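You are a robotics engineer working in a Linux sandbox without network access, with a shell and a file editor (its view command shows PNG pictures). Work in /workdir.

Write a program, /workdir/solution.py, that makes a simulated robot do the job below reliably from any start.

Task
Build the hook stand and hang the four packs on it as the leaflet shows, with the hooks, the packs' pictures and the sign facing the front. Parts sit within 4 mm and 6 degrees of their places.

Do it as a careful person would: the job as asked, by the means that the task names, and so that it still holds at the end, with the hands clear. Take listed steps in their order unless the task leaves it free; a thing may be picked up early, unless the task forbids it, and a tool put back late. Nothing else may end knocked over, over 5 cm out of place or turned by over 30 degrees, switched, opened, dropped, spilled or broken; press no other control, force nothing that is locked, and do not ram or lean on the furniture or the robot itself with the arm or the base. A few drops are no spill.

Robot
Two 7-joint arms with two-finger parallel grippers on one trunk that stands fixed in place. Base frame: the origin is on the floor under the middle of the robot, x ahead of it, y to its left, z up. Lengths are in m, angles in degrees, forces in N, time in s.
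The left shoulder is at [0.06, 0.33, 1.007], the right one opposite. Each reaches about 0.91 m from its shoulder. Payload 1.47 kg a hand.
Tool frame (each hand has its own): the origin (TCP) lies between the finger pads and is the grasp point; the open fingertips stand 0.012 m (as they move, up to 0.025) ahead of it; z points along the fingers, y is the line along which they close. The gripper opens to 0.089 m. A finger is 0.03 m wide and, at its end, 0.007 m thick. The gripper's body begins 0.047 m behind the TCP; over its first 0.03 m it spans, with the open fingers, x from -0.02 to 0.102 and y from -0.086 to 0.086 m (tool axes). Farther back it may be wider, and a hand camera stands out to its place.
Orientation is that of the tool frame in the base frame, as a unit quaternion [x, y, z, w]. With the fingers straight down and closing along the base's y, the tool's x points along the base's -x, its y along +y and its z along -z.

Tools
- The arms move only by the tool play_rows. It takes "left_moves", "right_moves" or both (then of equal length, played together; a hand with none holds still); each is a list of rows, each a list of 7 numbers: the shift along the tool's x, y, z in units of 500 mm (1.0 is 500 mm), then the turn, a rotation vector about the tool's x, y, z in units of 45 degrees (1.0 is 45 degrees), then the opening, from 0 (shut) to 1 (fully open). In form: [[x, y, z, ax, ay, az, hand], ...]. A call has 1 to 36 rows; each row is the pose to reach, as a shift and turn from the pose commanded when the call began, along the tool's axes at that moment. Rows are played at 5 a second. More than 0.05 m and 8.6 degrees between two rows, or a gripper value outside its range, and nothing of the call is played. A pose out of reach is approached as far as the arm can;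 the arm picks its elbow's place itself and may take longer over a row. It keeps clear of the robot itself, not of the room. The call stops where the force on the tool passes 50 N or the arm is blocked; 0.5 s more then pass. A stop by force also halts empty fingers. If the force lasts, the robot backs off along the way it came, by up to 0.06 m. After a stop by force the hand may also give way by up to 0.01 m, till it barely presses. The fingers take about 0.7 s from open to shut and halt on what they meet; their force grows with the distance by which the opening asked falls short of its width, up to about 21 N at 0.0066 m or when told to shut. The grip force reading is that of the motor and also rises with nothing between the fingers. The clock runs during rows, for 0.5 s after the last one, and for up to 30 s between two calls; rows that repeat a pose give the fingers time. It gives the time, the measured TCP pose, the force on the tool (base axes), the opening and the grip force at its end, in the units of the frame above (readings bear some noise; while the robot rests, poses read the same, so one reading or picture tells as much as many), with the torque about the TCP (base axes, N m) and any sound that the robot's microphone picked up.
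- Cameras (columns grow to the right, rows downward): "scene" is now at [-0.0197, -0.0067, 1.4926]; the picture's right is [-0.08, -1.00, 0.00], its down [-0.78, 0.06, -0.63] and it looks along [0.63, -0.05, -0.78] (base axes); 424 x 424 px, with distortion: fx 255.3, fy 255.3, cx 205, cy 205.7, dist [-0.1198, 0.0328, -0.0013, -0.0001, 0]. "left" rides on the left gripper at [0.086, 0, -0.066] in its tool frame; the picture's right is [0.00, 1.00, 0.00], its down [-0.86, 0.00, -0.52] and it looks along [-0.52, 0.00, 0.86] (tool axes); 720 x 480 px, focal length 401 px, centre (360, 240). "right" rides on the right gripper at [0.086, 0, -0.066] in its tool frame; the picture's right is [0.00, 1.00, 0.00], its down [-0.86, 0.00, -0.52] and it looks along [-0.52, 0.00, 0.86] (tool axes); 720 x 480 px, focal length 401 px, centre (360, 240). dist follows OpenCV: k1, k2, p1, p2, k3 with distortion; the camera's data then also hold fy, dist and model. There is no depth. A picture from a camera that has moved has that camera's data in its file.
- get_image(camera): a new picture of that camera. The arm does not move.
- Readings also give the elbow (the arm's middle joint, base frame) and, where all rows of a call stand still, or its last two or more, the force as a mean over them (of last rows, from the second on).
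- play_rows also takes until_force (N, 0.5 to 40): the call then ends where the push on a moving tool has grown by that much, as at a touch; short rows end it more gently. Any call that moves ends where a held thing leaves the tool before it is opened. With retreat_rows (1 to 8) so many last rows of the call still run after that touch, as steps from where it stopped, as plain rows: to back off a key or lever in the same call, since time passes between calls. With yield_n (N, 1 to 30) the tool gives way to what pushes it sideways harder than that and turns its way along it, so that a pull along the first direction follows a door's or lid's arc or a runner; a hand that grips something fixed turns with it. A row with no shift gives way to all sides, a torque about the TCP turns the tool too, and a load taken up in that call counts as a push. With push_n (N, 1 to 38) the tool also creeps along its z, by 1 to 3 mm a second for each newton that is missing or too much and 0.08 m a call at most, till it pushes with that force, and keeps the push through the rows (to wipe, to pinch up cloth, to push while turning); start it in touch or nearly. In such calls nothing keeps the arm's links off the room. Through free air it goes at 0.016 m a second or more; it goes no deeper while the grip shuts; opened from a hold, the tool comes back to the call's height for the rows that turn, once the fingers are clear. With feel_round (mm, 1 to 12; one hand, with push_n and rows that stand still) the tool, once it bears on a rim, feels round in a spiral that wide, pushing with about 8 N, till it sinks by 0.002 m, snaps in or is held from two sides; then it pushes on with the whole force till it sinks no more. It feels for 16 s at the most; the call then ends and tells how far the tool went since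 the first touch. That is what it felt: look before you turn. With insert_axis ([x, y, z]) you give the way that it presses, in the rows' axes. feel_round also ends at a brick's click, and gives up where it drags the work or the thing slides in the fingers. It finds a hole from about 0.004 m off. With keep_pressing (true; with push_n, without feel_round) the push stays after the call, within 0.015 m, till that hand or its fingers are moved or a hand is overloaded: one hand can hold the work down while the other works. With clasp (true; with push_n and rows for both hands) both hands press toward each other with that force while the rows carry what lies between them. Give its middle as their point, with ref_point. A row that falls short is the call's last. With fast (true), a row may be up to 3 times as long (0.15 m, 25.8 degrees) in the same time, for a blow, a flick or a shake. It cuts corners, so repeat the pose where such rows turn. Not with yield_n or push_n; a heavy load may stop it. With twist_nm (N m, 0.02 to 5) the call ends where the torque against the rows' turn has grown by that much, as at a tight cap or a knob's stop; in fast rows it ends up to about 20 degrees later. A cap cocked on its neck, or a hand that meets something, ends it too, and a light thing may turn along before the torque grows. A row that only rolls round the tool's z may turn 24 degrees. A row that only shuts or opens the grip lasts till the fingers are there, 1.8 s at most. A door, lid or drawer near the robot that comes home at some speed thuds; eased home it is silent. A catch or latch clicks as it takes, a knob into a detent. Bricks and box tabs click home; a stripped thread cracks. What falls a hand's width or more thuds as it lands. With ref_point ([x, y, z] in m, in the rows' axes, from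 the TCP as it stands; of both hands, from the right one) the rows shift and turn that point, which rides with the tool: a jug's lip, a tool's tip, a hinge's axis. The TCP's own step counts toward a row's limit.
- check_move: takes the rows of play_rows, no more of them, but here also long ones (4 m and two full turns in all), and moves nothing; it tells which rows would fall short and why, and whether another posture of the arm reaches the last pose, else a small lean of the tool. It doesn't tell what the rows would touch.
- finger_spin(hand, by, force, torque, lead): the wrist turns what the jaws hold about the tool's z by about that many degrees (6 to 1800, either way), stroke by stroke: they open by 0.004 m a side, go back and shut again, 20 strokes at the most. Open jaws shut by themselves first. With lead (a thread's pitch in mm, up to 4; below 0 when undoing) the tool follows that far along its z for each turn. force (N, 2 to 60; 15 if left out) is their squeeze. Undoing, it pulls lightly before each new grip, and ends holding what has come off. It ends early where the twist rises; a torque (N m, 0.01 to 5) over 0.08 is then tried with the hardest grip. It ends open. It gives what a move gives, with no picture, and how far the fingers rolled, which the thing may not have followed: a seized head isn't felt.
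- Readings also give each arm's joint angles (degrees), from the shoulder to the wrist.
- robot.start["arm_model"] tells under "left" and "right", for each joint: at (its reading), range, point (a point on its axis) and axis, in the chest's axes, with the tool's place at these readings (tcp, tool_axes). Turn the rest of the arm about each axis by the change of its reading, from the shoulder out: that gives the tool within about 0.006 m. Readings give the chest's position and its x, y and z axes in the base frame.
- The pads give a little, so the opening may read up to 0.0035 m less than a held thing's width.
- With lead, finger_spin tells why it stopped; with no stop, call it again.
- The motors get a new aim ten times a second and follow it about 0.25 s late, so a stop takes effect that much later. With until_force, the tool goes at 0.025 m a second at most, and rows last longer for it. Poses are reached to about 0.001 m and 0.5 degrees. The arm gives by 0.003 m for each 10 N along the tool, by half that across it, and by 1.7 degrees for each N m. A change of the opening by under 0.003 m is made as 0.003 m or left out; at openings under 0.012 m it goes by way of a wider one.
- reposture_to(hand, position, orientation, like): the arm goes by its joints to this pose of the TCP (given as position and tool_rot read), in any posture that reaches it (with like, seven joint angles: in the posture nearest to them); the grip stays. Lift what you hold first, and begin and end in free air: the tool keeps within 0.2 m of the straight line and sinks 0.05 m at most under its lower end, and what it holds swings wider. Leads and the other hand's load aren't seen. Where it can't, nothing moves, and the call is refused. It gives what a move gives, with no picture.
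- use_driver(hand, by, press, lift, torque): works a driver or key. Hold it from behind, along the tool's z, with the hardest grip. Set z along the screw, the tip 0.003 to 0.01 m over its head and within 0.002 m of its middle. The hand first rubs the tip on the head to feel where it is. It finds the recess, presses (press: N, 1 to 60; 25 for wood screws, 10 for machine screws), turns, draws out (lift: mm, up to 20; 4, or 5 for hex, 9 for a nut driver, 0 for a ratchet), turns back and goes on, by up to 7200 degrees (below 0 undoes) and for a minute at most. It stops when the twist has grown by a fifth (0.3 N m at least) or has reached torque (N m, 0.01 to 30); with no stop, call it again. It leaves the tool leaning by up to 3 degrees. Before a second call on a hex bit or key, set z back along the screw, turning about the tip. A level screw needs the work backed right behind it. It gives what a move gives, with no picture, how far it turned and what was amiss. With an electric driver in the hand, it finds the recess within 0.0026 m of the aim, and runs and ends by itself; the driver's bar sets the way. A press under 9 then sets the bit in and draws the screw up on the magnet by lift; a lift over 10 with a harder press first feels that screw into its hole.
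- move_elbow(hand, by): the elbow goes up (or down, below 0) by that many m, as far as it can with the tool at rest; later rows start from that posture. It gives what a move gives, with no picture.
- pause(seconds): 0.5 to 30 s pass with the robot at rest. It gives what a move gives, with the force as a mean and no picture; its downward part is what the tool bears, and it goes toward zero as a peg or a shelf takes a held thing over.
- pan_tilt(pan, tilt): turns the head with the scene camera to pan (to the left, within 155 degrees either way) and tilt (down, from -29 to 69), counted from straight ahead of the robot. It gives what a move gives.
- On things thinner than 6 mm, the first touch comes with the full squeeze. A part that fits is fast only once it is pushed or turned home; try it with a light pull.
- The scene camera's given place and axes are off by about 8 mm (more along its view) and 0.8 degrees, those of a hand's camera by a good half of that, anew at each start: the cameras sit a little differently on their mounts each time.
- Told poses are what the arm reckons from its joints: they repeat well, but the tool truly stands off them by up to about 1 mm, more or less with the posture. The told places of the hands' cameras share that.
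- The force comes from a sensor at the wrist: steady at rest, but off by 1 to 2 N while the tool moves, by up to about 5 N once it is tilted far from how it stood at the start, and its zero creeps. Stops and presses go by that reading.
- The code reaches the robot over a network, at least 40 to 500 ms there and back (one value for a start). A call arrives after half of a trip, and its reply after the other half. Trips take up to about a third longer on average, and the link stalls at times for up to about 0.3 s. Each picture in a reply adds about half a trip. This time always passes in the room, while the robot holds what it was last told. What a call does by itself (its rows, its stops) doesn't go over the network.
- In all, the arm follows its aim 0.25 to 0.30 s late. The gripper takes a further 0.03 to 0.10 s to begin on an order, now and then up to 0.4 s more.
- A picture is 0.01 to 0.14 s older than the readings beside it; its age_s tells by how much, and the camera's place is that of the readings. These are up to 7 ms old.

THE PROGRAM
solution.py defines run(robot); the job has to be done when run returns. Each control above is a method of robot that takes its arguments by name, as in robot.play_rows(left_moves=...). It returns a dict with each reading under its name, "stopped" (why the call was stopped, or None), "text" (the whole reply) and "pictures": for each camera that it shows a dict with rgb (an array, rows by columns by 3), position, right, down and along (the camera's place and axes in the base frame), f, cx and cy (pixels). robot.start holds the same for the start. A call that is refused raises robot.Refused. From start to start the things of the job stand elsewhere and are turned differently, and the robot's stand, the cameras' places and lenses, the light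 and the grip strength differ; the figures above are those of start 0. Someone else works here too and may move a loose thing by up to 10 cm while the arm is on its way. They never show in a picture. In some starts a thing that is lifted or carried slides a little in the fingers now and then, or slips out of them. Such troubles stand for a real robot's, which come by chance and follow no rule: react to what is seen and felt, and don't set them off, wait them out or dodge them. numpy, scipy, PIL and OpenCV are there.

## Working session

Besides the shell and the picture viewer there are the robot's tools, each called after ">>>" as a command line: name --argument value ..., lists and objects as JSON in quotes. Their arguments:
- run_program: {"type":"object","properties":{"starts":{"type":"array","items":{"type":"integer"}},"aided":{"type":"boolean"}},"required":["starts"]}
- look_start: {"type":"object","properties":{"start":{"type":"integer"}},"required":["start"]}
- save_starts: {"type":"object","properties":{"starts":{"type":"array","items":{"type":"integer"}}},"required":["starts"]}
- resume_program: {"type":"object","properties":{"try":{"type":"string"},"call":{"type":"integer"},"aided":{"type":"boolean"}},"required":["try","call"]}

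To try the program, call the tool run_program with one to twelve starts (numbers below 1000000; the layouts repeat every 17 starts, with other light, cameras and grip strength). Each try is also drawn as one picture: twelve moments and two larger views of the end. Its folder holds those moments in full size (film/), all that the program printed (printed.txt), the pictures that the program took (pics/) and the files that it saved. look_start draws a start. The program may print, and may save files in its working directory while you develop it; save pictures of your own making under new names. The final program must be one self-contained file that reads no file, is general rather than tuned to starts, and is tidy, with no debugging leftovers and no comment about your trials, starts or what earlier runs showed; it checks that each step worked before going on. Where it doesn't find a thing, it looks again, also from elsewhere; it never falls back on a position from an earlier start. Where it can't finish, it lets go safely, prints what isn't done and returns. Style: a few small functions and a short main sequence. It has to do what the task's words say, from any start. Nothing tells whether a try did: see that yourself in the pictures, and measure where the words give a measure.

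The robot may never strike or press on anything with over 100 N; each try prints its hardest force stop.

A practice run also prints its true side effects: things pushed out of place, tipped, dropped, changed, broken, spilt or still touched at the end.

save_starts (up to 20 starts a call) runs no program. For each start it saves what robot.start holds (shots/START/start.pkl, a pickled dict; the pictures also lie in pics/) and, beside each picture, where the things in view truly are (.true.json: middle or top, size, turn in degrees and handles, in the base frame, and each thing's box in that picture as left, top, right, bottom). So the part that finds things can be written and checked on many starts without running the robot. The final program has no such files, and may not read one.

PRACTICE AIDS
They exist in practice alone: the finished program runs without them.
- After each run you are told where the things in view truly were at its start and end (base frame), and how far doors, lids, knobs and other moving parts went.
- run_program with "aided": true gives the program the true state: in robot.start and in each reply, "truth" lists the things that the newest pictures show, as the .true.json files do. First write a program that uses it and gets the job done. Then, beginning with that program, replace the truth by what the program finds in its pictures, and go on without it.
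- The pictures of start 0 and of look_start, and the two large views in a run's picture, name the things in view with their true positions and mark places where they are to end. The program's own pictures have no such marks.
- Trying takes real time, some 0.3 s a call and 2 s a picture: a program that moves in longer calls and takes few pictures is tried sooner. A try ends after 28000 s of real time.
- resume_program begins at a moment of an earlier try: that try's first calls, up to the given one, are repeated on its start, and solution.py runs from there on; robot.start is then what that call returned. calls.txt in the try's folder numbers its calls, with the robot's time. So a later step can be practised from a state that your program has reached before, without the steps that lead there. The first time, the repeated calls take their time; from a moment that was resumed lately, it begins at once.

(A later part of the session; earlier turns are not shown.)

```bash
cd /workdir && wc -l src/*.py && cat src/1_shapes.py
```

```text
  299 src/1_shapes.py
  295 src/2_vision.py
  151 src/3_arm.py
  211 src/4_bench.py
  190 src/5_survey.py
  244 src/6_skills.py
  195 src/7_stand.py
 1585 total
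"""Builds the hook stand and hangs the four packs in the leaflet's order.

Every thing has a box model. Its pose is found by fitting the model's edges to the hand cameras'
pictures, and the same models keep the arms clear of the table, the shelf and the other things.
Poses are 4x4 matrices in metres; models are written in millimetres, with their front toward -y.
"""
from collections import namedtuple
from functools import cached_property, lru_cache, partial
from itertools import chain, islice, permutations, product, repeat
from operator import itemgetter

import cv2
import numpy as np
from numpy.linalg import inv, norm
from scipy.spatial import cKDTree
from scipy.spatial.transform import Rotation

MM = 0.001
TABLE = 0.74
OPEN = 0.0888
DOWN = np.array([0, 0, -1.0])
# Ranges of hue, saturation and value, with the table taken as a grey of value 1.
COLOURS = dict(pale=(-35, 325, 0, 0.25, 0.3, 9), dark=(-35, 325, 0, 0.6, 0, 0.75), red=(-35, 14, 0.3, 1, 0.15, 9),
               wood=(16, 42, 0.28, 1, 0.2, 9), yellow=(35, 85, 0.3, 1, 0.3, 9), green=(100, 170, 0.28, 1, 0.15, 9),
               teal=(175, 225, 0.3, 1, 0.2, 9), purple=(235, 310, 0.28, 1, 0.15, 9), mirror=(-35, 325, 0, 1, 0, 9))
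PACKS = ('red', 'yellow', 'green', 'purple')

# tool: the tool's pose in the part's frame. entry: the same before the jaws shut and set a loose part square.
Grasp = namedtuple('Grasp', 'tool entry width cost is_square')


class Trouble(Exception):
    """A step did not work, but may when it is tried again."""


class Lost(Exception):
    """A thing is nowhere to be seen."""


# ---------------------------------------------------------------- geometry

def pose(rotation=np.eye(3), place=(0, 0, 0)):
    result = np.eye(4)
    result[:3, :3], result[:3, 3] = rotation, place
    return result


def shift(x=0.0, y=0.0, z=0.0):
    return pose(place=(x, y, z))


def turn(axis, degrees):
    return pose(cv2.Rodrigues(np.radians(degrees) * np.eye(3)['xyz'.index(axis)])[0])


def apply(frame, points):
    return points @ frame[:3, :3].T + frame[:3, 3]


def rotvec(rotation):
    return Rotation.from_matrix(rotation[:3, :3]).as_rotvec()


def apart(a, b):
    """The distance (m) and the angle (degrees) between two poses."""
    return norm(a[:3, 3] - b[:3, 3]), np.degrees(norm(rotvec(a[:3, :3].T @ b[:3, :3])))


def box_distance(boxes, points):
    """For each point, how far it is outside the nearest box (below 0 inside)."""
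    low, high = boxes.T[..., None]
    along = np.ascontiguousarray(points.T)[:, None]
    return np.maximum(low - along, along - high).max(0).min(0)


def hidden(boxes, points, eye):
    """Which points the boxes hide from the eye."""
    length = norm(points - eye, axis=1)
    rays = np.ascontiguousarray((points - eye).T) / length + 1e-12
    a, b = (boxes.T - eye[:, None])[..., None] / rays[:, None]
    enter, leave = np.minimum(a, b).max(0), np.maximum(a, b).min(0)
    return (np.minimum(leave, length) - np.maximum(enter, 0) > 0.2 * MM).any(0)


# ---------------------------------------------------------------- models

def as_boxes(rows):
    return np.array(rows, float).reshape(-1, 3, 2) * MM


def tube(x, y, outer, inner, low, high):
    return [(x - outer, x - inner, y - outer, y + outer, low, high),
            (x + inner, x + outer, y - outer, y + outer, low, high),
            (x - inner, x + inner, y - outer, y - inner, low, high),
            (x - inner, x + inner, y + inner, y + outer, low, high)]


def outline(*corners):
    return [(a, b, 0) for a, b in zip(corners, corners[1:] + corners[:1])]


def patch(colour, xs, ys, zs, normal=(0, 0, 0)):
    return [(*point, *normal, list(COLOURS).index(colour)) for point in product(xs, ys, zs)]


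def line_samples(a, b, radius=0.0, count=None):
    """Rows of point, direction and (for the side of a round rod) signed radius."""
    count = count or int(np.clip(norm(b - a) / (2 * MM), 1, 30))
    points = np.linspace(a, b, count + 2)[1:-1]
    return np.c_[points, np.tile([*(b - a) / norm(b - a), radius], (count, 1))]


def box_edges(boxes, count):
    """Samples of the edges of a union of boxes, without its flat seams."""
    for box, axis, ends in product(boxes, range(3), product((0, 1), repeat=2)):
        across = [(axis + 1) % 3, (axis + 2) % 3]
        a, b = box[:, 0].copy(), box[:, 1].copy()
        a[across] = b[across] = box[across, ends]
        rows = line_samples(a, b, count=count)
        filled = sum(box_distance(boxes, rows[:, :3] + np.array(side) @ np.eye(3)[across]) < 0
                     for side in product((-0.3 * MM, 0.3 * MM), repeat=2))
        yield rows[filled % 2 == 1]


def box_skin(box, spacing):
    axes = [np.linspace(low, high, int((high - low) / spacing) + 2) for low, high in box]
    points = np.stack(np.meshgrid(*axes), -1).reshape(-1, 3)
    return points[box_distance(box[None], points) > -1e-6]


def fingertip(width):
    """How far the fingertips stand ahead of the TCP; they swing on links of 55 mm."""
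    return np.sqrt(0.055 ** 2 - (width / 2 - 0.009) ** 2) - 0.030


@lru_cache(maxsize=None)
def hand_boxes(width):
    """The fingers, the gripper's body and, last, the camera, in the tool frame."""
    inner, tip = width / 2 / MM, fingertip(width) / MM
    finger = [(-15, 15, inner, inner + 7, tip - 10, tip),
              (-15, 15, inner, inner + 12.5, tip - 40, tip - 10),
              (-15, 15, inner, inner + 25, tip - 52, tip - 40),
              (-15, 15, min(inner, 38), min(inner + 50, 87), -90, tip - 52)]
    mirrored = [(x0, x1, -y1, -y0, z0, z1) for x0, x1, y0, y1, z0, z1 in finger]
    return as_boxes([*finger, *mirrored, (-29, 29, -54, 54, -90, -47), (-38, 38, -54, 54, -190, -90),
                     (-60, -33, -20, 20, -123, -80), (35, 85, -8, 8, -128, -85), (72, 112, -17, 17, -100, -61)])


def grasps_round(skin, point, axis, width, past, cost=0):
    """Grasps that close along the axis at the point, from all directions in which the hand clears the skin."""
    closing = {'x': turn('z', 90), 'y': np.eye(4), 'z': turn('x', 90)}[axis]
    back = shift(z=past * MM - fingertip(width * MM))
    for angle, flip in product(range(0, 360, 10), (0, 180)):
        tool = shift(*np.array(point) * MM) @ closing @ turn('y', angle) @ turn('z', flip)
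        local = apply(inv(tool @ back), skin)
        pinched = local[(abs(local[:, 0]) < 0.012) & (abs(local[:, 1]) > (width / 2 - 1) * MM)]
        bite = fingertip(width * MM) - pinched[:, 2].min(initial=1)
        if bite > 0.005 and box_distance(hand_boxes(width * MM), local).min() > -0.5 * MM:
            for skew in (0, 8, -8, 16, -16):
                yield Grasp(tool @ back, tool @ turn('x', skew) @ back, width * MM,
                            cost + 0.1 * abs(skew) + 150 * max(0.012 - bite, 0), not skew)


class Shape:
    """boxes: its body. bulk: more of it, with no edges to fit. lines: printed or round edges.

    spots: points of known colour, each seen from the side of its normal; the first leads searches.
    grips: (point between the pads, closing axis, width, how far the fingertips pass that point, cost).
    rests: the ways in which it can lie on the table, as turns about y and then x, the proper one first.
    twins: how many turns about its z leave it the same. squeeze: how far under its width the jaws are sent.
    """

    def __init__(self, boxes=(), bulk=(), lines=(), spots=(), grips=(), rests=((0, 0),), twins=1, spacing=5,
                 per_edge=None, squeeze=OPEN, hangs=False):
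        self.squeeze, self.hangs = squeeze, hangs
        self.boxes = as_boxes([*boxes, *bulk])
        self.opaque = as_boxes(boxes)
        drawn = [line_samples(np.array(a) * MM, np.array(b) * MM, r * MM) for a, b, r in lines]
        self.edges = np.vstack([*box_edges(self.opaque, per_edge), *drawn])
        self.spots = np.array(spots, float).reshape(-1, 7) * ([MM] * 3 + [1] * 4)
        self.skin = np.vstack([box_skin(box, spacing * MM) for box in self.boxes] or [self.edges[:, :3]])
        self.middle = (self.skin.min(0) + self.skin.max(0)) / 2
        self.size = norm(np.ptp(self.skin, axis=0))
        self.is_long = self.size > 0.15
        turns = [turn('x', x) @ turn('y', y) for y, x in rests]
        self.rests = [shift(z=TABLE - apply(turned, self.skin)[:, 2].min()) @ turned for turned in turns]
        self.grasps = [grasp for grip in grips for grasp in grasps_round(self.skin, *grip)]
        self.twins = [turn('z', 360 * k / twins) for k in range(twins)]


def low_grips(point, axis, width):
    """Grips for a thing that has fallen over, where the table keeps slanted fingers from going far."""
    return [(point, axis, width, past, 1.5 - past / 10) for past in (8, 3, -2, -7)]


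def pack_shape(colour):
    hole = [line for y in (-0.7, 0.7) for line in outline(
        *((5 * np.cos(a), y, 85 + 5 * np.sin(a)) for a in np.radians(range(-20, 201, 10))))[:-1]]
    return Shape([(-19.8, 19.8, -12, 12, 0, 70), (-19.8, 19.8, -0.7, 0.7, 70, 97)], lines=hole,
                 spots=patch(colour, [0, -13, 13], [0], [73]) + patch(colour, [-13, 13], [0], [88])
                 + patch(colour, [-20], [0], [15, 45], (-1, 0, 0))
                 + patch(colour, [20], [0], [15, 45], (1, 0, 0))
                 + patch(colour, [-15, 15], [-12], [5, 21, 50], (0, -1, 0))
                 + patch('pale', [-13, 13], [12], [28, 45, 62], (0, 1, 0)),
                 grips=[((0, 0, 72), 'x', 40, 14), *low_grips((0, 0, 55), 'x', 40), *low_grips((0, 0, 55), 'y', 24),
                        ((0, 0, 72), 'y', 24, 14, 2), ((0, 0, 10), 'x', 40, 2, 2), ((0, 0, 10), 'y', 24, 2, 2)],
                 rests=[(0, 0), (0, 90), (0, -90), (90, 0), (-90, 0)], squeeze=0.003, hangs=True)


def on_leaflet(right, up):
    """A point of the leaning sheet, from its middle."""
    return right, 0.47 * up - 20, 274 + 0.883 * up


def leaflet_frame(left, right, low, high):
    return outline(*(on_leaflet(*at) for at in ((left, low), (right, low), (right, high), (left, high))))


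SEATS = (-99, -33, 33, 99)
RIBS = (21, -21, 45, -45, 87, -87, 111, -111)
ROD = np.array([(0, -7.5, -16), (0, -68, -10.7)])
BASE = Shape([(-155, 155, -64.8, 64.8, 0, 7.4), (-60, 60, -64.8, -61, 7.4, 12.5),
              *tube(-135, 30, 12.2, 9.5, 7.4, 50), *tube(135, 30, 12.2, 9.5, 7.4, 50)],
             lines=outline((-60, -55, 7.6), (60, -55, 7.6), (60, -27, 7.6), (-60, -27, 7.6)),
             spots=patch('yellow', [0, -30, 30, -55, 55], [-31], [8])
             + patch('teal', [-140, -85, 85, 140], [-50, 0, 50], [8]) + patch('teal', [-40, 0, 40], [35], [8]),
             grips=[((x, 30, 40), axis, 25, 12) for x in (135, -135) for axis in 'xy'])
BOARD = Shape([(-100, 100, -100, 100, 0, 11.7), (-95, 95, -19, -11, 11.7, 50),
               *tube(-45, 60, 17, 9.8, 11.7, 37), *tube(45, 60, 17, 9.8, 11.7, 37)],
              spots=patch('wood', [0, -48, 48, -92, 92], [-88, -50, 20], [12]) + patch('wood', [-85, 0, 85], [88], [12]))
POST = Shape([(-7.8, 7.8, -7.8, 7.8, 0, 159.5), (-4.8, 4.8, -4.8, 4.8, 159.5, 202)],
             spots=patch('mirror', [0], [0], [160]), twins=4, per_edge=12,
             grips=[grip for axis in 'xy' for grip in (((0, 0, 186), axis, 10, 18), *low_grips((0, 0, 135), axis, 15.6))],
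             rests=[(0, 0), (0, 90)])
BAR = Shape([(-125.5, 125.5, -4, 4, 1, 21), *tube(-135, 0, 9.5, 5.4, 0, 22), *tube(135, 0, 9.5, 5.4, 0, 22),
             *((x - 1.5, x + 1.5, -4, 4, 21, 25.4) for x in RIBS)],
            spots=patch('yellow', RIBS, [0], [23.5]) + patch('dark', [-135, -99, -66, 0, 66, 99, 135], [0], [16]),
            grips=[*(((x, 0, 13), 'y', 8, 8, abs(x) / 150) for x in (0, 66, -66, 105, -105)),
                   *(((x, 0, 11), 'z', 20, 7, 1 + abs(x) / 150) for x in (0, 66, -66))],
            rests=[(0, 0), (0, 90)], twins=2)
SIGN = Shape([(-125.4, 125.4, -2, 2, 8.3, 58), *tube(-135, 0, 9.6, 5.4, 0, 28), *tube(135, 0, 9.6, 5.4, 0, 28)],
             spots=patch('yellow', [135, -135], [7.5, -7.5], [26])
             + patch('yellow', [-118, -50, 0, 50, 118], [-1.7], [52], (0, -1, 0))
             + patch('pale', [-100, -50, 0, 50, 100], [1.7], [30], (0, 1, 0)),
             grips=[((x, 0, 42), 'y', 4, 18, abs(x) / 150) for x in (0, 55, -55, 100, -100)],
             rests=[(0, 0), (0, 90), (0, -90), (0, 104), (0, -104)])
HOOK = Shape([(-9, 9, -7.4, 7.4, 0, 2.8), (-9, 9, -7.4, -4.5, -20, 0), (-9, 9, 4.5, 7.4, -20, 0)],
             bulk=[(-2, 2, -28, -7.4, -18, -12), (-2, 2, -48, -28, -16, -10), (-2, 2, -68, -48, -14.5, -8.5)],
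             lines=[(*ROD, 1.7), (*ROD, -1.7)], spots=patch('mirror', [0], [0], [-5]),
             grips=[((0, 0, -4), 'y', 15, 7), *(((x, 0, z), 'y', 15, 0, 0.7) for x in (-6.5, 0, 6.5) for z in (-4, -10)),
                    *(((0, y, z), 'x', 18, 0, 0.7) for y in (-8, -2, 4) for z in (-4, -9, -14)),
                    *(((x, 0, -8.6), 'z', 22.8, 0, 1.2) for x in (-5, 0, 5))],
             rests=[(0, 7), (90, 6), (-90, 6), (180, 11), (0, -90)])
# How a hook leans within its play on a rail, and how it is cocked if one end lands on a rib.
SAG = turn('x', 2.5)
PERCHES = [shift(x * MM, 0, 2.6 * MM) @ turn('y', -x - 12 * np.sign(x)) for x in range(-10, 11, 2) if x]
LEAFLET = Shape(bulk=[(-320, 320, -130, 110, 115, 145), (-900, 900, 95, 110, 0, 700),
                      *((-215, 215, -105 + 18 * k, -65 + 18 * k, 140 + 33 * k, 175 + 33 * k) for k in range(8))],
                lines=leaflet_frame(-210, 210, -148.5, 148.5) + leaflet_frame(106, 199, -104, -65)
                + leaflet_frame(0, 102, -141, 119),
                spots=[row for at in product((152, 115, 190), (-98, -69)) for row in patch('dark', *zip(on_leaflet(*at)))]
                + [row for at in product((115, 190), (-122, -47)) for row in patch('pale', *zip(on_leaflet(*at)))],
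                spacing=18)
PADS = Shape(lines=[line for y in (-44.4, 44.4)
                    for line in (((-11, y, 10), (11, y, 10), 0), ((-14, y, 7), (-14, y, -14), 0))])


class Part:
    """A thing of the job. Its pose is in the frame of the hand that holds it, of its support or of the robot."""

    def __init__(self, name, shape, where=None, holder=None):
        self.name, self.shape, self.pose, self.holder = name, shape, where, holder
        self.support = self.grasp = None

    @property
    def frame(self):
        return self.holder.tool if self.holder else self.support.pose if self.support else np.eye(4)

    @property
    def world(self):
        return self.frame @ self.pose

    @property
    def middle(self):
        return apply(self.world, self.shape.middle)

    @property
    def freed(self):
        """Its pose once it is taken off what bears it."""
        return self.world @ shift(0, -0.06, 0.006) if self.support and self.shape.hangs else shift(z=0.05) @ self.world

    def settle(self, where, support=None):
        self.holder, self.support = None, support
        self.pose = inv(self.frame) @ where

    def misfit(self, where):
        """How far its middle is from where it would be at that pose (m), and how far it is turned (degrees)."""
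        return (norm(self.middle - apply(where, self.shape.middle)),
                min(apart(self.world, where @ twin)[1] for twin in self.shape.twins))
```

```bash
cd /workdir && cat src/2_vision.py
```

```text
# ---------------------------------------------------------------- seeing

# How far a fit expects a pose to be off: shifts (m), then turns (rad), in the axes that carry it.
ON_TABLE = (0.01, 0.01, 0.0003, 0.001, 0.001, 0.1)
SEATED = (0.001, 0.001, 0.0004, 0.01, 0.01, 0.02)
FALLEN = (0.005, 0.005, 0.002, 0.05, 0.05, 0.1)
UNMOVED = (0.001, 0.001, 0.0002, 0.0005, 0.0005, 0.002)
GRIPPED = (0.0002, 0.0001, 0.0002, 0.002, 0.002, 0.002)
SLID = (0.0006, 0.0002, 0.001, 0.003, 0.02, 0.003)
FIXED = (1e-6,) * 6
MOUNTED = (0.006,) * 3 + (0.012,) * 3
SWAYING = (0.001,) * 3 + (0.003,) * 3
# Within how many pixels the rounds of a fit look for edges.
NEAR, MEDIUM, FAR = (6, 4, 3, 2.5), (8, 5, 3, 2.5), (16, 10, 6, 4, 3)
ROUND_A_BOX = [0, 1, 3, 2, 0, 4, 5, 1, 5, 7, 3, 7, 6, 2, 6, 4]


def camera_pose(picture):
    axes = np.array([picture['right'], picture['down'], picture['along']]).T
    return pose(Rotation.from_matrix(axes).as_matrix(), picture['position'])


class View:
    """One picture of a hand's camera, with the parts that may hide each other in it."""

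    def __init__(self, arm, picture, parts):
        self.arm, self.parts, self.width = arm, parts, arm.width
        self.tool, self.mount = camera_pose(picture) @ inv(arm.told_mount), np.eye(4)
        self.focal, self.centre = picture['f'], np.array([picture['cx'], picture['cy']]) - 0.5
        self.image = cv2.GaussianBlur(np.float32(picture['rgb']), (0, 0), 0.7)

    @property
    def camera(self):
        return self.tool @ self.arm.mount @ self.mount

    @cached_property
    def colours(self):
        """For each of the COLOURS, which pixels may be of it."""
        hsv = cv2.cvtColor(self.image / self.arm.grey, cv2.COLOR_RGB2HSV)
        hsv[..., 0] = (hsv[..., 0] + 35) % 360 - 35
        return np.array([cv2.inRange(hsv, ranges[::2], ranges[1::2]) > 0 for ranges in COLOURS.values()])

    @cached_property
    def edge_distance(self):
        """For eight directions, each pixel's distance to an edge that faces that way."""
        dx, dy = cv2.Sobel(self.image, -1, 1, 0), cv2.Sobel(self.image, -1, 0, 1)
        facing = np.arctan2(2 * (dx * dy).sum(2), (dx * dx - dy * dy).sum(2)) / 2
        edges = cv2.Canny(np.uint8(self.image), 14, 28, L2gradient=True) > 0
        return np.array([cv2.distanceTransform(np.uint8(~edges | (abs(np.sin(facing - k * np.pi / 8)) > 0.35)),
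                                               cv2.DIST_L2, 3) for k in range(8)])

    def carrier(self, part):
        """From the frame that the part's pose is given in to the camera's."""
        return inv(self.arm.mount) if part.holder is self.arm else inv(self.camera) @ part.frame

    def pixels(self, points):
        return points[..., :2] / np.maximum(points[..., 2:], 1e-3) * self.focal + self.centre

    def lookup(self, points):
        """The rows and columns of points in the camera's frame, and which are in the picture."""
        exact = np.rint(self.pixels(points)).astype(int)
        inside = np.clip(exact, 3, np.array(self.image.shape[1::-1]) - 4)
        return inside[..., 1], inside[..., 0], (inside == exact).all(-1)

    def visible(self, points, blockers):
        """Which points are in the picture and, if any blockers are given, not behind them or the fingers."""
        seen = self.lookup(points)[2]
        solids = [(part.shape.opaque, inv(self.carrier(part) @ part.pose))
                  for part in blockers if part.pose is not None]
        solids += [(hand_boxes(part.holder.width), inv(self.carrier(part)))
                   for part in blockers if part.holder not in (None, self.arm)]
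        if blockers:
            solids.append((hand_boxes(self.width + 0.002)[:9] + np.array([-0.5, 0.5]) * MM, self.arm.mount))
        for boxes, frame in solids:
            seen[seen] = ~hidden(boxes, apply(frame, points[seen]), frame[:3, 3])
        return seen

    def model_edges(self, part, blockers, every=1):
        """The part's edge points in sight, in the camera's frame, and their normals in the picture."""
        frame, edges = self.carrier(part) @ part.pose, part.shape.edges[::every]
        points = apply(frame, edges[:, :3])
        side = np.cross(points, edges[:, 3:6] @ frame[:3, :3].T)
        length = norm(side, axis=1, keepdims=True) + 1e-12
        points = points + edges[:, 6:] * side / length
        seen = self.visible(points, blockers) & (length[:, 0] > 0.2 * norm(points, axis=1))
        return points[seen], side[seen, :2] / norm(side[seen, :2], axis=1, keepdims=True)

    def model_spots(self, part, blockers):
        frame, spots = self.carrier(part) @ part.pose, part.shape.spots
        points = apply(frame, spots[:, :3])
        toward = -(spots[:, 3:6] @ frame[:3, :3].T * points).sum(1) / norm(points, axis=1)
        seen = self.visible(points, [other for other in blockers if other is not part])
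        seen &= (toward > 0.2) | ~spots[:, 3:6].any(1)
        return points[seen], spots[seen, 6].astype(int)

    def unexplained(self, known):
        """Which pixels are near a strong edge that is none of the known parts'."""
        edges = cv2.Canny(np.uint8(self.image), 30, 60, L2gradient=True)
        for part in known:
            for box in part.shape.boxes:
                corners = apply(self.carrier(part) @ part.pose, np.array(list(product(*box))))
                if corners[:, 2].min() > 0.02:
                    cv2.polylines(edges, [np.int32(self.pixels(corners[ROUND_A_BOX]))], False, 0, 7)
        return cv2.blur(edges, (21, 21)) > 8

    def edge_offsets(self, points, normals, radius):
        """How many pixels along its normal each point is from an edge of the picture (nan: none)."""
        steps = np.arange(-radius - 1, radius + 1.1, 0.5)
        lines = self.pixels(points)[:, None] + normals[:, None] * steps[:, None]
        tangents = normals[:, None, ::-1] * (1, -1)
        a, b, c = (cv2.remap(self.image, np.float32(lines + tangents * k), None, cv2.INTER_CUBIC,
                             borderMode=cv2.BORDER_REPLICATE) for k in (-1.5, 0, 1.5))
        profile = (a + b + c) / 3
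        slope = norm(profile[:, 2:] - profile[:, :-2], axis=2)
        before, at, after = slope[:, :-2], slope[:, 1:-1], slope[:, 2:]
        peaks = (at > before) & (at >= after) & (at > 3.5) & (at > norm(c - a, axis=2)[:, 2:-2] / 2)
        offsets = steps[2:-2] + (after - before) / np.maximum(8 * at - 4 * (before + after), 1e-6)
        merit = peaks * np.minimum(at, 4 * radius) * np.exp(-(steps[2:-2] / radius) ** 2)
        return np.where(peaks.any(1), offsets[np.arange(len(points)), merit.argmax(1)], np.nan)


def edge_equations(part, view, radius):
    """The edges' offsets, and how they change as the part and as the camera shift and turn."""
    points, normals = view.model_edges(part, [] if part.shape is PADS else view.parts)
    offsets = view.edge_offsets(points, normals, radius) if len(points) else np.zeros(0)
    found = np.isfinite(offsets)
    points, normals, depth = points[found], normals[found], points[found, 2:]
    slope = np.c_[normals, -(normals * points[:, :2] / depth).sum(1)] * view.focal / depth
    carrier = view.carrier(part)
    lever = points - apply(carrier, pivot(part))
    by_part = np.c_[slope @ carrier[:3, :3], np.cross(lever, slope) @ carrier[:3, :3]]
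    return offsets[found], by_part, -np.c_[slope, np.cross(points, slope)]


def pivot(part):
    return np.array([0, 0, 0.01]) if part.holder else part.pose[:3, 3]


def nudge(step, about=np.zeros(3)):
    return shift(*(about + step[:3])) @ pose(cv2.Rodrigues(step[3:])[0]) @ shift(*-about)


def fit(slack, views, radii=NEAR):
    """Moves the keys of slack (parts, and arms or views for their cameras) till models and pictures agree."""
    slots = {key: slice(6 * k, 6 * k + 6) for k, key in enumerate(slack)}
    scale = np.concatenate(list(slack.values()))
    moved = np.zeros(len(scale))
    for radius in radii:
        blocks = []
        for part, view in product((key for key in slack if isinstance(key, Part)), views):
            if part.shape is PADS and part.holder is not view.arm:
                continue
            offsets, by_part, by_camera = edge_equations(part, view, radius)
            block = np.zeros((len(offsets), len(scale) + 1))
            block[:, slots[part]], block[:, -1] = by_part, offsets
            for owner in slots.keys() & ({view.arm} if part.holder is view.arm else {view.arm, view}):
                block[:, slots[owner]] = by_camera
            blocks.append(block)
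        slopes, offsets = np.vstack(blocks)[:, :-1] * scale, np.vstack(blocks)[:, -1]
        step = np.zeros(len(scale))
        for tolerance in radius * np.geomspace(1, 0.25, 6):
            weights = (1 + ((offsets - slopes @ step) / tolerance) ** 2) ** -2 / (radius / 2) ** 2
            step = np.linalg.solve(slopes.T * weights @ slopes + np.eye(len(scale)),
                                   slopes.T @ (weights * offsets) - moved)
        moved += step
        for key, slot in slots.items():
            if isinstance(key, Part):
                key.pose = nudge((step * scale)[slot], pivot(key)) @ key.pose
            else:
                key.mount = key.mount @ nudge((step * scale)[slot])


def edge_hits(part, view):
    """For each of the part's edge points in sight, whether the picture has an edge there."""
    points, normals = view.model_edges(part, view.parts)
    if not len(points):
        return []
    return list(abs(view.edge_offsets(points, normals, 2.5)) < np.maximum(1.3, 0.5 * MM * view.focal / points[:, 2]))


def agreement(part, views, share=0.0):
    """From 0 to 1, how well the pictures bear out the part's colours and at least that share of its edges."""
    edges, spots = [], []
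    for view in views:
        edges += edge_hits(part, view)
        points, colours = view.model_spots(part, view.parts)
        spots.extend(view.colours[(colours, *view.lookup(points)[:2])])
    return sum(edges) / max(len(edges), share * len(part.shape.edges), 25) * (sum(spots) + 2) / (len(spots) + 2)


def aligned(view, known):
    """The view, with its camera's pose corrected by the known parts."""
    fit({view: SWAYING, **dict.fromkeys(known, FIXED)}, [view], MEDIUM)
    return view


def others(part, view):
    return [other for other in view.parts if other is not part and other.pose is not None]


def is_possible(part, where, view):
    """Whether the part, at that pose, is outside all other things."""
    return all(box_distance(other.shape.boxes, apply(inv(other.world) @ where, part.shape.edges[:, :3])).min() > -2.5 * MM
               for other in others(part, view))


def best_fit(part, views, slack, starts, share=0.0):
    """Fits the part from each of the poses, the likeliest first, and keeps the best; gives its agreement."""
    best = 0, part.pose
    for part.pose in starts:
        fit({part: slack}, views, MEDIUM)
        score = agreement(part, views, share)
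        if score > best[0] + 0.02 and (slack is not FALLEN or is_possible(part, part.pose, views[0])):
            best = score, part.pose
    part.pose = best[1]
    return best[0]


def lead_places(part, view, mask, height, wanted):
    """Wanted places at that height where the part's leading spot may be, in tiles of 10 cm."""
    rays = np.c_[(np.c_[columns, rows] - view.centre) / view.focal, np.ones(len(rows))] @ view.camera[:3, :3].T
    rays = rays[rays[:, 2] < -0.05]
    places = view.camera[:2, 3] + rays[:, :2] * (height - view.camera[2, 3]) / rays[:, 2:]
    cells = np.unique(np.rint(places / 0.004) @ (1, 1j)) * 0.004
    places = np.c_[cells.real, cells.imag, np.full(len(cells), height)]
    places = places[wanted(places)]
    places = places[view.visible(apply(inv(view.camera), places + (0, 0, 0.012)), others(part, view))]
    tiles = np.rint(places[:, :2] / 0.1) @ (1, 1j)
    return [places[tiles == tile] for tile in np.unique(tiles)]


def best_place(part, view, turned, places):
    """Of the places for the leading spot, the one where the part, so turned, looks most likely."""
    part.pose = shift(*(places.mean(0) - apply(turned, part.shape.spots[0, :3]))) @ turned
    points, normals = view.model_edges(part, [part], 1 + len(part.shape.edges) // 150)
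    spots, colours = view.model_spots(part, [])
    if len(points) < 20:
        return 0, part.pose
    moves = ((places - places.mean(0)) @ view.camera[:3, :3])[:, None]
    rows, columns, inside = view.lookup(spots + moves)
    colour = ((view.colours[colours, rows, columns] & inside).sum(1) + 1) / (len(spots) + 1)
    facing = np.rint(np.arctan2(normals[:, 1], normals[:, 0]) * 8 / np.pi).astype(int) % 8
    rows, columns, inside = view.lookup(points + moves)
    miss = view.edge_distance[facing, rows, columns] * points[:, 2] / view.focal
    score = colour * (inside * np.maximum(1 - miss / 0.008, 0)).mean(1)
    return score.max(), shift(*(places[score.argmax()] - places.mean(0))) @ part.pose


def around(middle, reach):
    return lambda places: (abs(places[:, :2] - middle[:2]) < reach).all(1)


def likely_poses(part, view, rests, wanted, swing):
    """Scores and poses of the part at the table's height, the best first; those beside a better one count less."""
    shape, guesses = part.shape, []
    mask = view.colours[int(shape.spots[0, 6])] & (len(rests) == 1 or view.unexplained(others(part, view)))
    for rest in rests:
        step = np.clip(0.8 / norm(np.ptp(apply(rest, shape.edges[:, :3])[:, :2], axis=0)), 4, 12)
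        for places in lead_places(part, view, mask, apply(rest, shape.spots[0, :3])[2], wanted):
            tile = [best_place(part, view, turn('z', yaw) @ rest, places) for yaw in np.arange(-swing, swing, step)]
            guesses += [(score * 0.96 ** rank, where) for rank, (score, where) in enumerate(best_first(tile))]
    return best_first(guesses)


def best_first(guesses):
    return sorted(guesses, key=itemgetter(0), reverse=True)


def raised(part, views, score, where):
    """A guess, moved up the last picture's line of sight till it is possible and the first picture bears it out."""
    spot = apply(where, part.shape.spots[0, :3])
    sight = views[-1].camera[:3, 3] - spot
    lifts = np.outer(np.arange(0, 0.045, 0.002), sight / sight[2])
    lifts = lifts[max((k for k in range(0, len(lifts), 2) if not is_possible(part, shift(*lifts[k]) @ where, views[0])), default=0):]
    second, where = best_place(part, views[0], where, spot + lifts[:None if len(views) > 1 else 3])
    return score * second, where


def search(part, views, rests, wanted, swing=180):
    """Puts the part at the wanted place where it agrees best with the pictures; gives the agreement.

    rests are the ways in which it may lie; each is tried in the last picture at all headings within swing degrees.
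    With several rests it is taken for a fallen thing, which may lie on another.
    """
    if len(rests) > 1:
        guesses = [raised(part, views, *guess) for guess in likely_poses(part, views[-1], rests, wanted, swing)[:40]]
        guesses, slack, share = best_first(guesses)[:24], FALLEN, 0.33 * len(views)
    else:
        guesses = likely_poses(part, views[-1], rests, wanted, min(swing, 180 / len(part.shape.twins)))
        guesses, slack, share = guesses[:10], ON_TABLE, 0.33
    poses = [where for _, where in guesses]
    return best_fit(part, views, slack, poses + [where @ turn('z', 180) for where in poses[:2]], share)
```

```bash
cd /workdir && cat src/3_arm.py
```

```text
# ---------------------------------------------------------------- moving

STAND_OFF = 0.055
HOPELESS = 7


def aimed(place, yaw, pitch=0):
    """A tool pose. At yaw 0 the camera is on the robot's side; pitch swings the fingers away from it."""
    return shift(*place) @ turn('z', yaw) @ turn('y', 180 - pitch)


def lean(tools):
    """0 for fingers that point straight down, 2 for level ones."""
    return 2 * (1 + tools[..., 2, 2])


def between(start, end, step):
    """Poses on the straight way to end, about step apart."""
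    length, angle = apart(start, end)
    move = inv(start) @ end
    shares = np.linspace(0, 1, min(int(max(length / step, angle / 6)) + 2, 37))[1:]
    return [start @ nudge(share * np.r_[move[:3, 3], rotvec(move)]) for share in shares]


def play(goals, **options):
    """Takes each arm through its list of tool poses; tells whether nothing stopped them."""
    robot = next(iter(goals)).robot
    reply = robot.play_rows(**{f'{arm.side}_moves': arm.rows(poses) for arm, poses in goals.items()}, **options)
    for arm, poses in goals.items():
        arm.read(reply)
        length, angle = apart(arm.tool, poses[-1])
        arm.aim = arm.tool if reply['stopped'] or length > 0.002 or angle > 1 else poses[-1]
    return not reply['stopped']


class Arm:
    def __init__(self, robot, side):
        self.robot, self.side, self.opening, self.weight = robot, side, OPEN, 0.0
        self.outward = 1 if side == 'left' else -1
        self.rest = aimed((0.3, 0.55 * self.outward, 1.1), 180)
        start = self.read(robot.start)
        model, chest = start['arm_model'][side], pose(np.transpose(start['chest axes']), start['chest position'])
        self.first_joints, self.aim = np.radians(model['at']), self.tool
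        self.first_tool = chest @ pose(Rotation.from_matrix(np.transpose(model['tool_axes'])).as_matrix(), model['tcp'])
        self.points, self.axes = apply(chest, np.array(model['point'])), model['axis'] @ chest[:3, :3].T
        self.axes /= norm(self.axes, axis=1, keepdims=True)
        self.low, self.high = np.radians(model['range']).T + [[0.1], [-0.1]]
        self.low[3] = np.radians(30)
        self.told_mount = self.mount = inv(self.tool) @ camera_pose(start['pictures'][side])

    def read(self, reply):
        own = {key[len(self.side) + 1:]: value for key, value in reply.items() if key.startswith(self.side)}
        self.tool = pose(Rotation.from_quat(own['tool_rot']).as_matrix(), own['position'])
        self.joints, self.width = np.radians(own['joint angles']), own['grip_width']
        return reply

    def is_at(self, goal):
        return np.less(apart(self.tool, goal), (0.005, 2)).all()

    def forward(self, joints):
        """The tool's pose, and a point and the axis of each joint."""
        rotation, place = np.eye(3), np.zeros(3)
        points, axes = np.empty((7, 3)), np.empty((7, 3))
        for k, angle in enumerate(joints - self.first_joints):
            points[k], axes[k] = rotation @ self.points[k] + place, rotation @ self.axes[k]
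            rotation = rotation @ cv2.Rodrigues(self.axes[k] * angle)[0]
            place = points[k] - rotation @ self.points[k]
        return pose(rotation, place) @ self.first_tool, points, axes

    def upright(self, goal):
        """Rough joint angles for a tool pose, with the elbow up."""
        joints = np.radians([0.0, 0, 0, 90, 0, 70, 0])
        wrists = np.array([apply(goal, np.array([0, 0, -0.25])), self.forward(joints)[1][4]]) - self.points[0]
        joints[0] = -np.diff(np.arctan2(wrists[:, 1], wrists[:, 0]))[0] * self.axes[0, 2]
        tool, _, axes = self.forward(joints)
        rest = inv(tool) @ goal
        joints[6] = np.arctan2(rest[1, 0] - rest[0, 1], rest[0, 0] + rest[1, 1]) * (axes[6] @ tool[:3, 2])
        return joints

    def solve(self, goal, joints=None):
        """Joint angles for a tool pose, away from their limits; None if it is out of reach."""
        if norm(apply(goal, np.array([0, 0, -0.25])) - self.points[0]) > 0.72:
            return None
        joints = self.upright(goal) if joints is None else joints
        for step in range(40):
            tool, points, axes = self.forward(joints)
            miss = np.r_[goal[:3, 3] - tool[:3, 3], 0.3 * cv2.Rodrigues(goal[:3, :3] @ tool[:3, :3].T)[0].ravel()]
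            if step > 12 and norm(miss) < 0.3 * MM:
                return joints
            slopes = np.c_[np.cross(axes, tool[:3, 3] - points), 0.3 * axes]
            pull = (np.clip(joints, self.low + 0.2, self.high - 0.2) - joints) * (np.arange(7) != 3)
            weights = 25.0 * (pull != 0)
            pull[2], weights[2] = -joints[2], 1
            weights *= 1e-3 if step < 12 else 1e-5
            damping = np.diag(weights + 1e-5 + 0.3 * miss @ miss)
            change = np.linalg.solve(slopes @ slopes.T + damping, slopes @ miss + weights * pull)
            joints = np.clip(joints + change, self.low, self.high)
        return None

    def strain(self, tools):
        """How awkward tool poses are: leaning, stretched out, or with the wrist rolled near its stop."""
        reach = tools[..., :3, 3] - 0.25 * tools[..., :3, 2] - self.points[0]
        rolled = -(tools[..., :2, 0] * reach[..., :2]).sum(-1) / norm(reach[..., :2], axis=-1)
        stretch = np.interp(norm(reach, axis=-1), (0.15, 0.3, 0.62, 0.68, 0.7, 0.72), (1, 0, 0, 0.3, 0.8, HOPELESS))
        return lean(tools) + stretch + 2 * np.maximum(rolled - 0.8, 0)

    def swing(self, joints, splits=3):
        """Goes to a posture by the joints, in shorter swings if the robot refuses the whole one."""
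        goal = self.forward(joints)[0]
        try:
            reply = self.read(self.robot.reposture_to(
                hand=self.side, position=goal[:3, 3].tolist(), like=np.degrees(joints).tolist(),
                orientation=Rotation.from_matrix(goal[:3, :3]).as_quat().tolist()))
        except self.robot.Refused as refusal:
            if not splits:
                raise Trouble(f'the {self.side} arm does not get there: {refusal}') from refusal
            for posture in ((self.joints + joints) / 2, joints):
                self.swing(posture, splits - 1)
            return
        self.aim = self.tool if reply['stopped'] else goal
        if reply['stopped']:
            raise Trouble(f'the {self.side} arm was {reply["stopped"]}')

    def rows(self, goals):
        moves = [inv(self.aim) @ goal for goal in goals]
        return np.array([[*move[:3, 3] / 0.5, *np.degrees(rotvec(move)) / 45, self.opening / OPEN]
                         for move in moves]).tolist()

    def slide(self, goal, step=0.015, **options):
        """Goes to a tool pose along a straight line; tells whether nothing stopped it."""
        return play({self: between(self.aim, goal, step)}, **options)

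    def back_off(self):
        self.slide(self.aim @ shift(z=-STAND_OFF))

    def grip(self, opening):
        self.opening = float(np.clip(opening, 0, OPEN))
        play({self: [self.aim] * 3})

    def weigh(self):
        """Comes to rest; gives how much more the hand bears than at the last rest (N)."""
        before, self.weight = self.weight, -self.read(self.robot.pause(seconds=0.5))[f'{self.side}_wrist_force'][2]
        return self.weight - before

    def look(self, parts):
        self.weigh()
        view = View(self, self.robot.get_image(camera=self.side)['pictures'][self.side], parts)
        self.tool = view.tool
        return view
```

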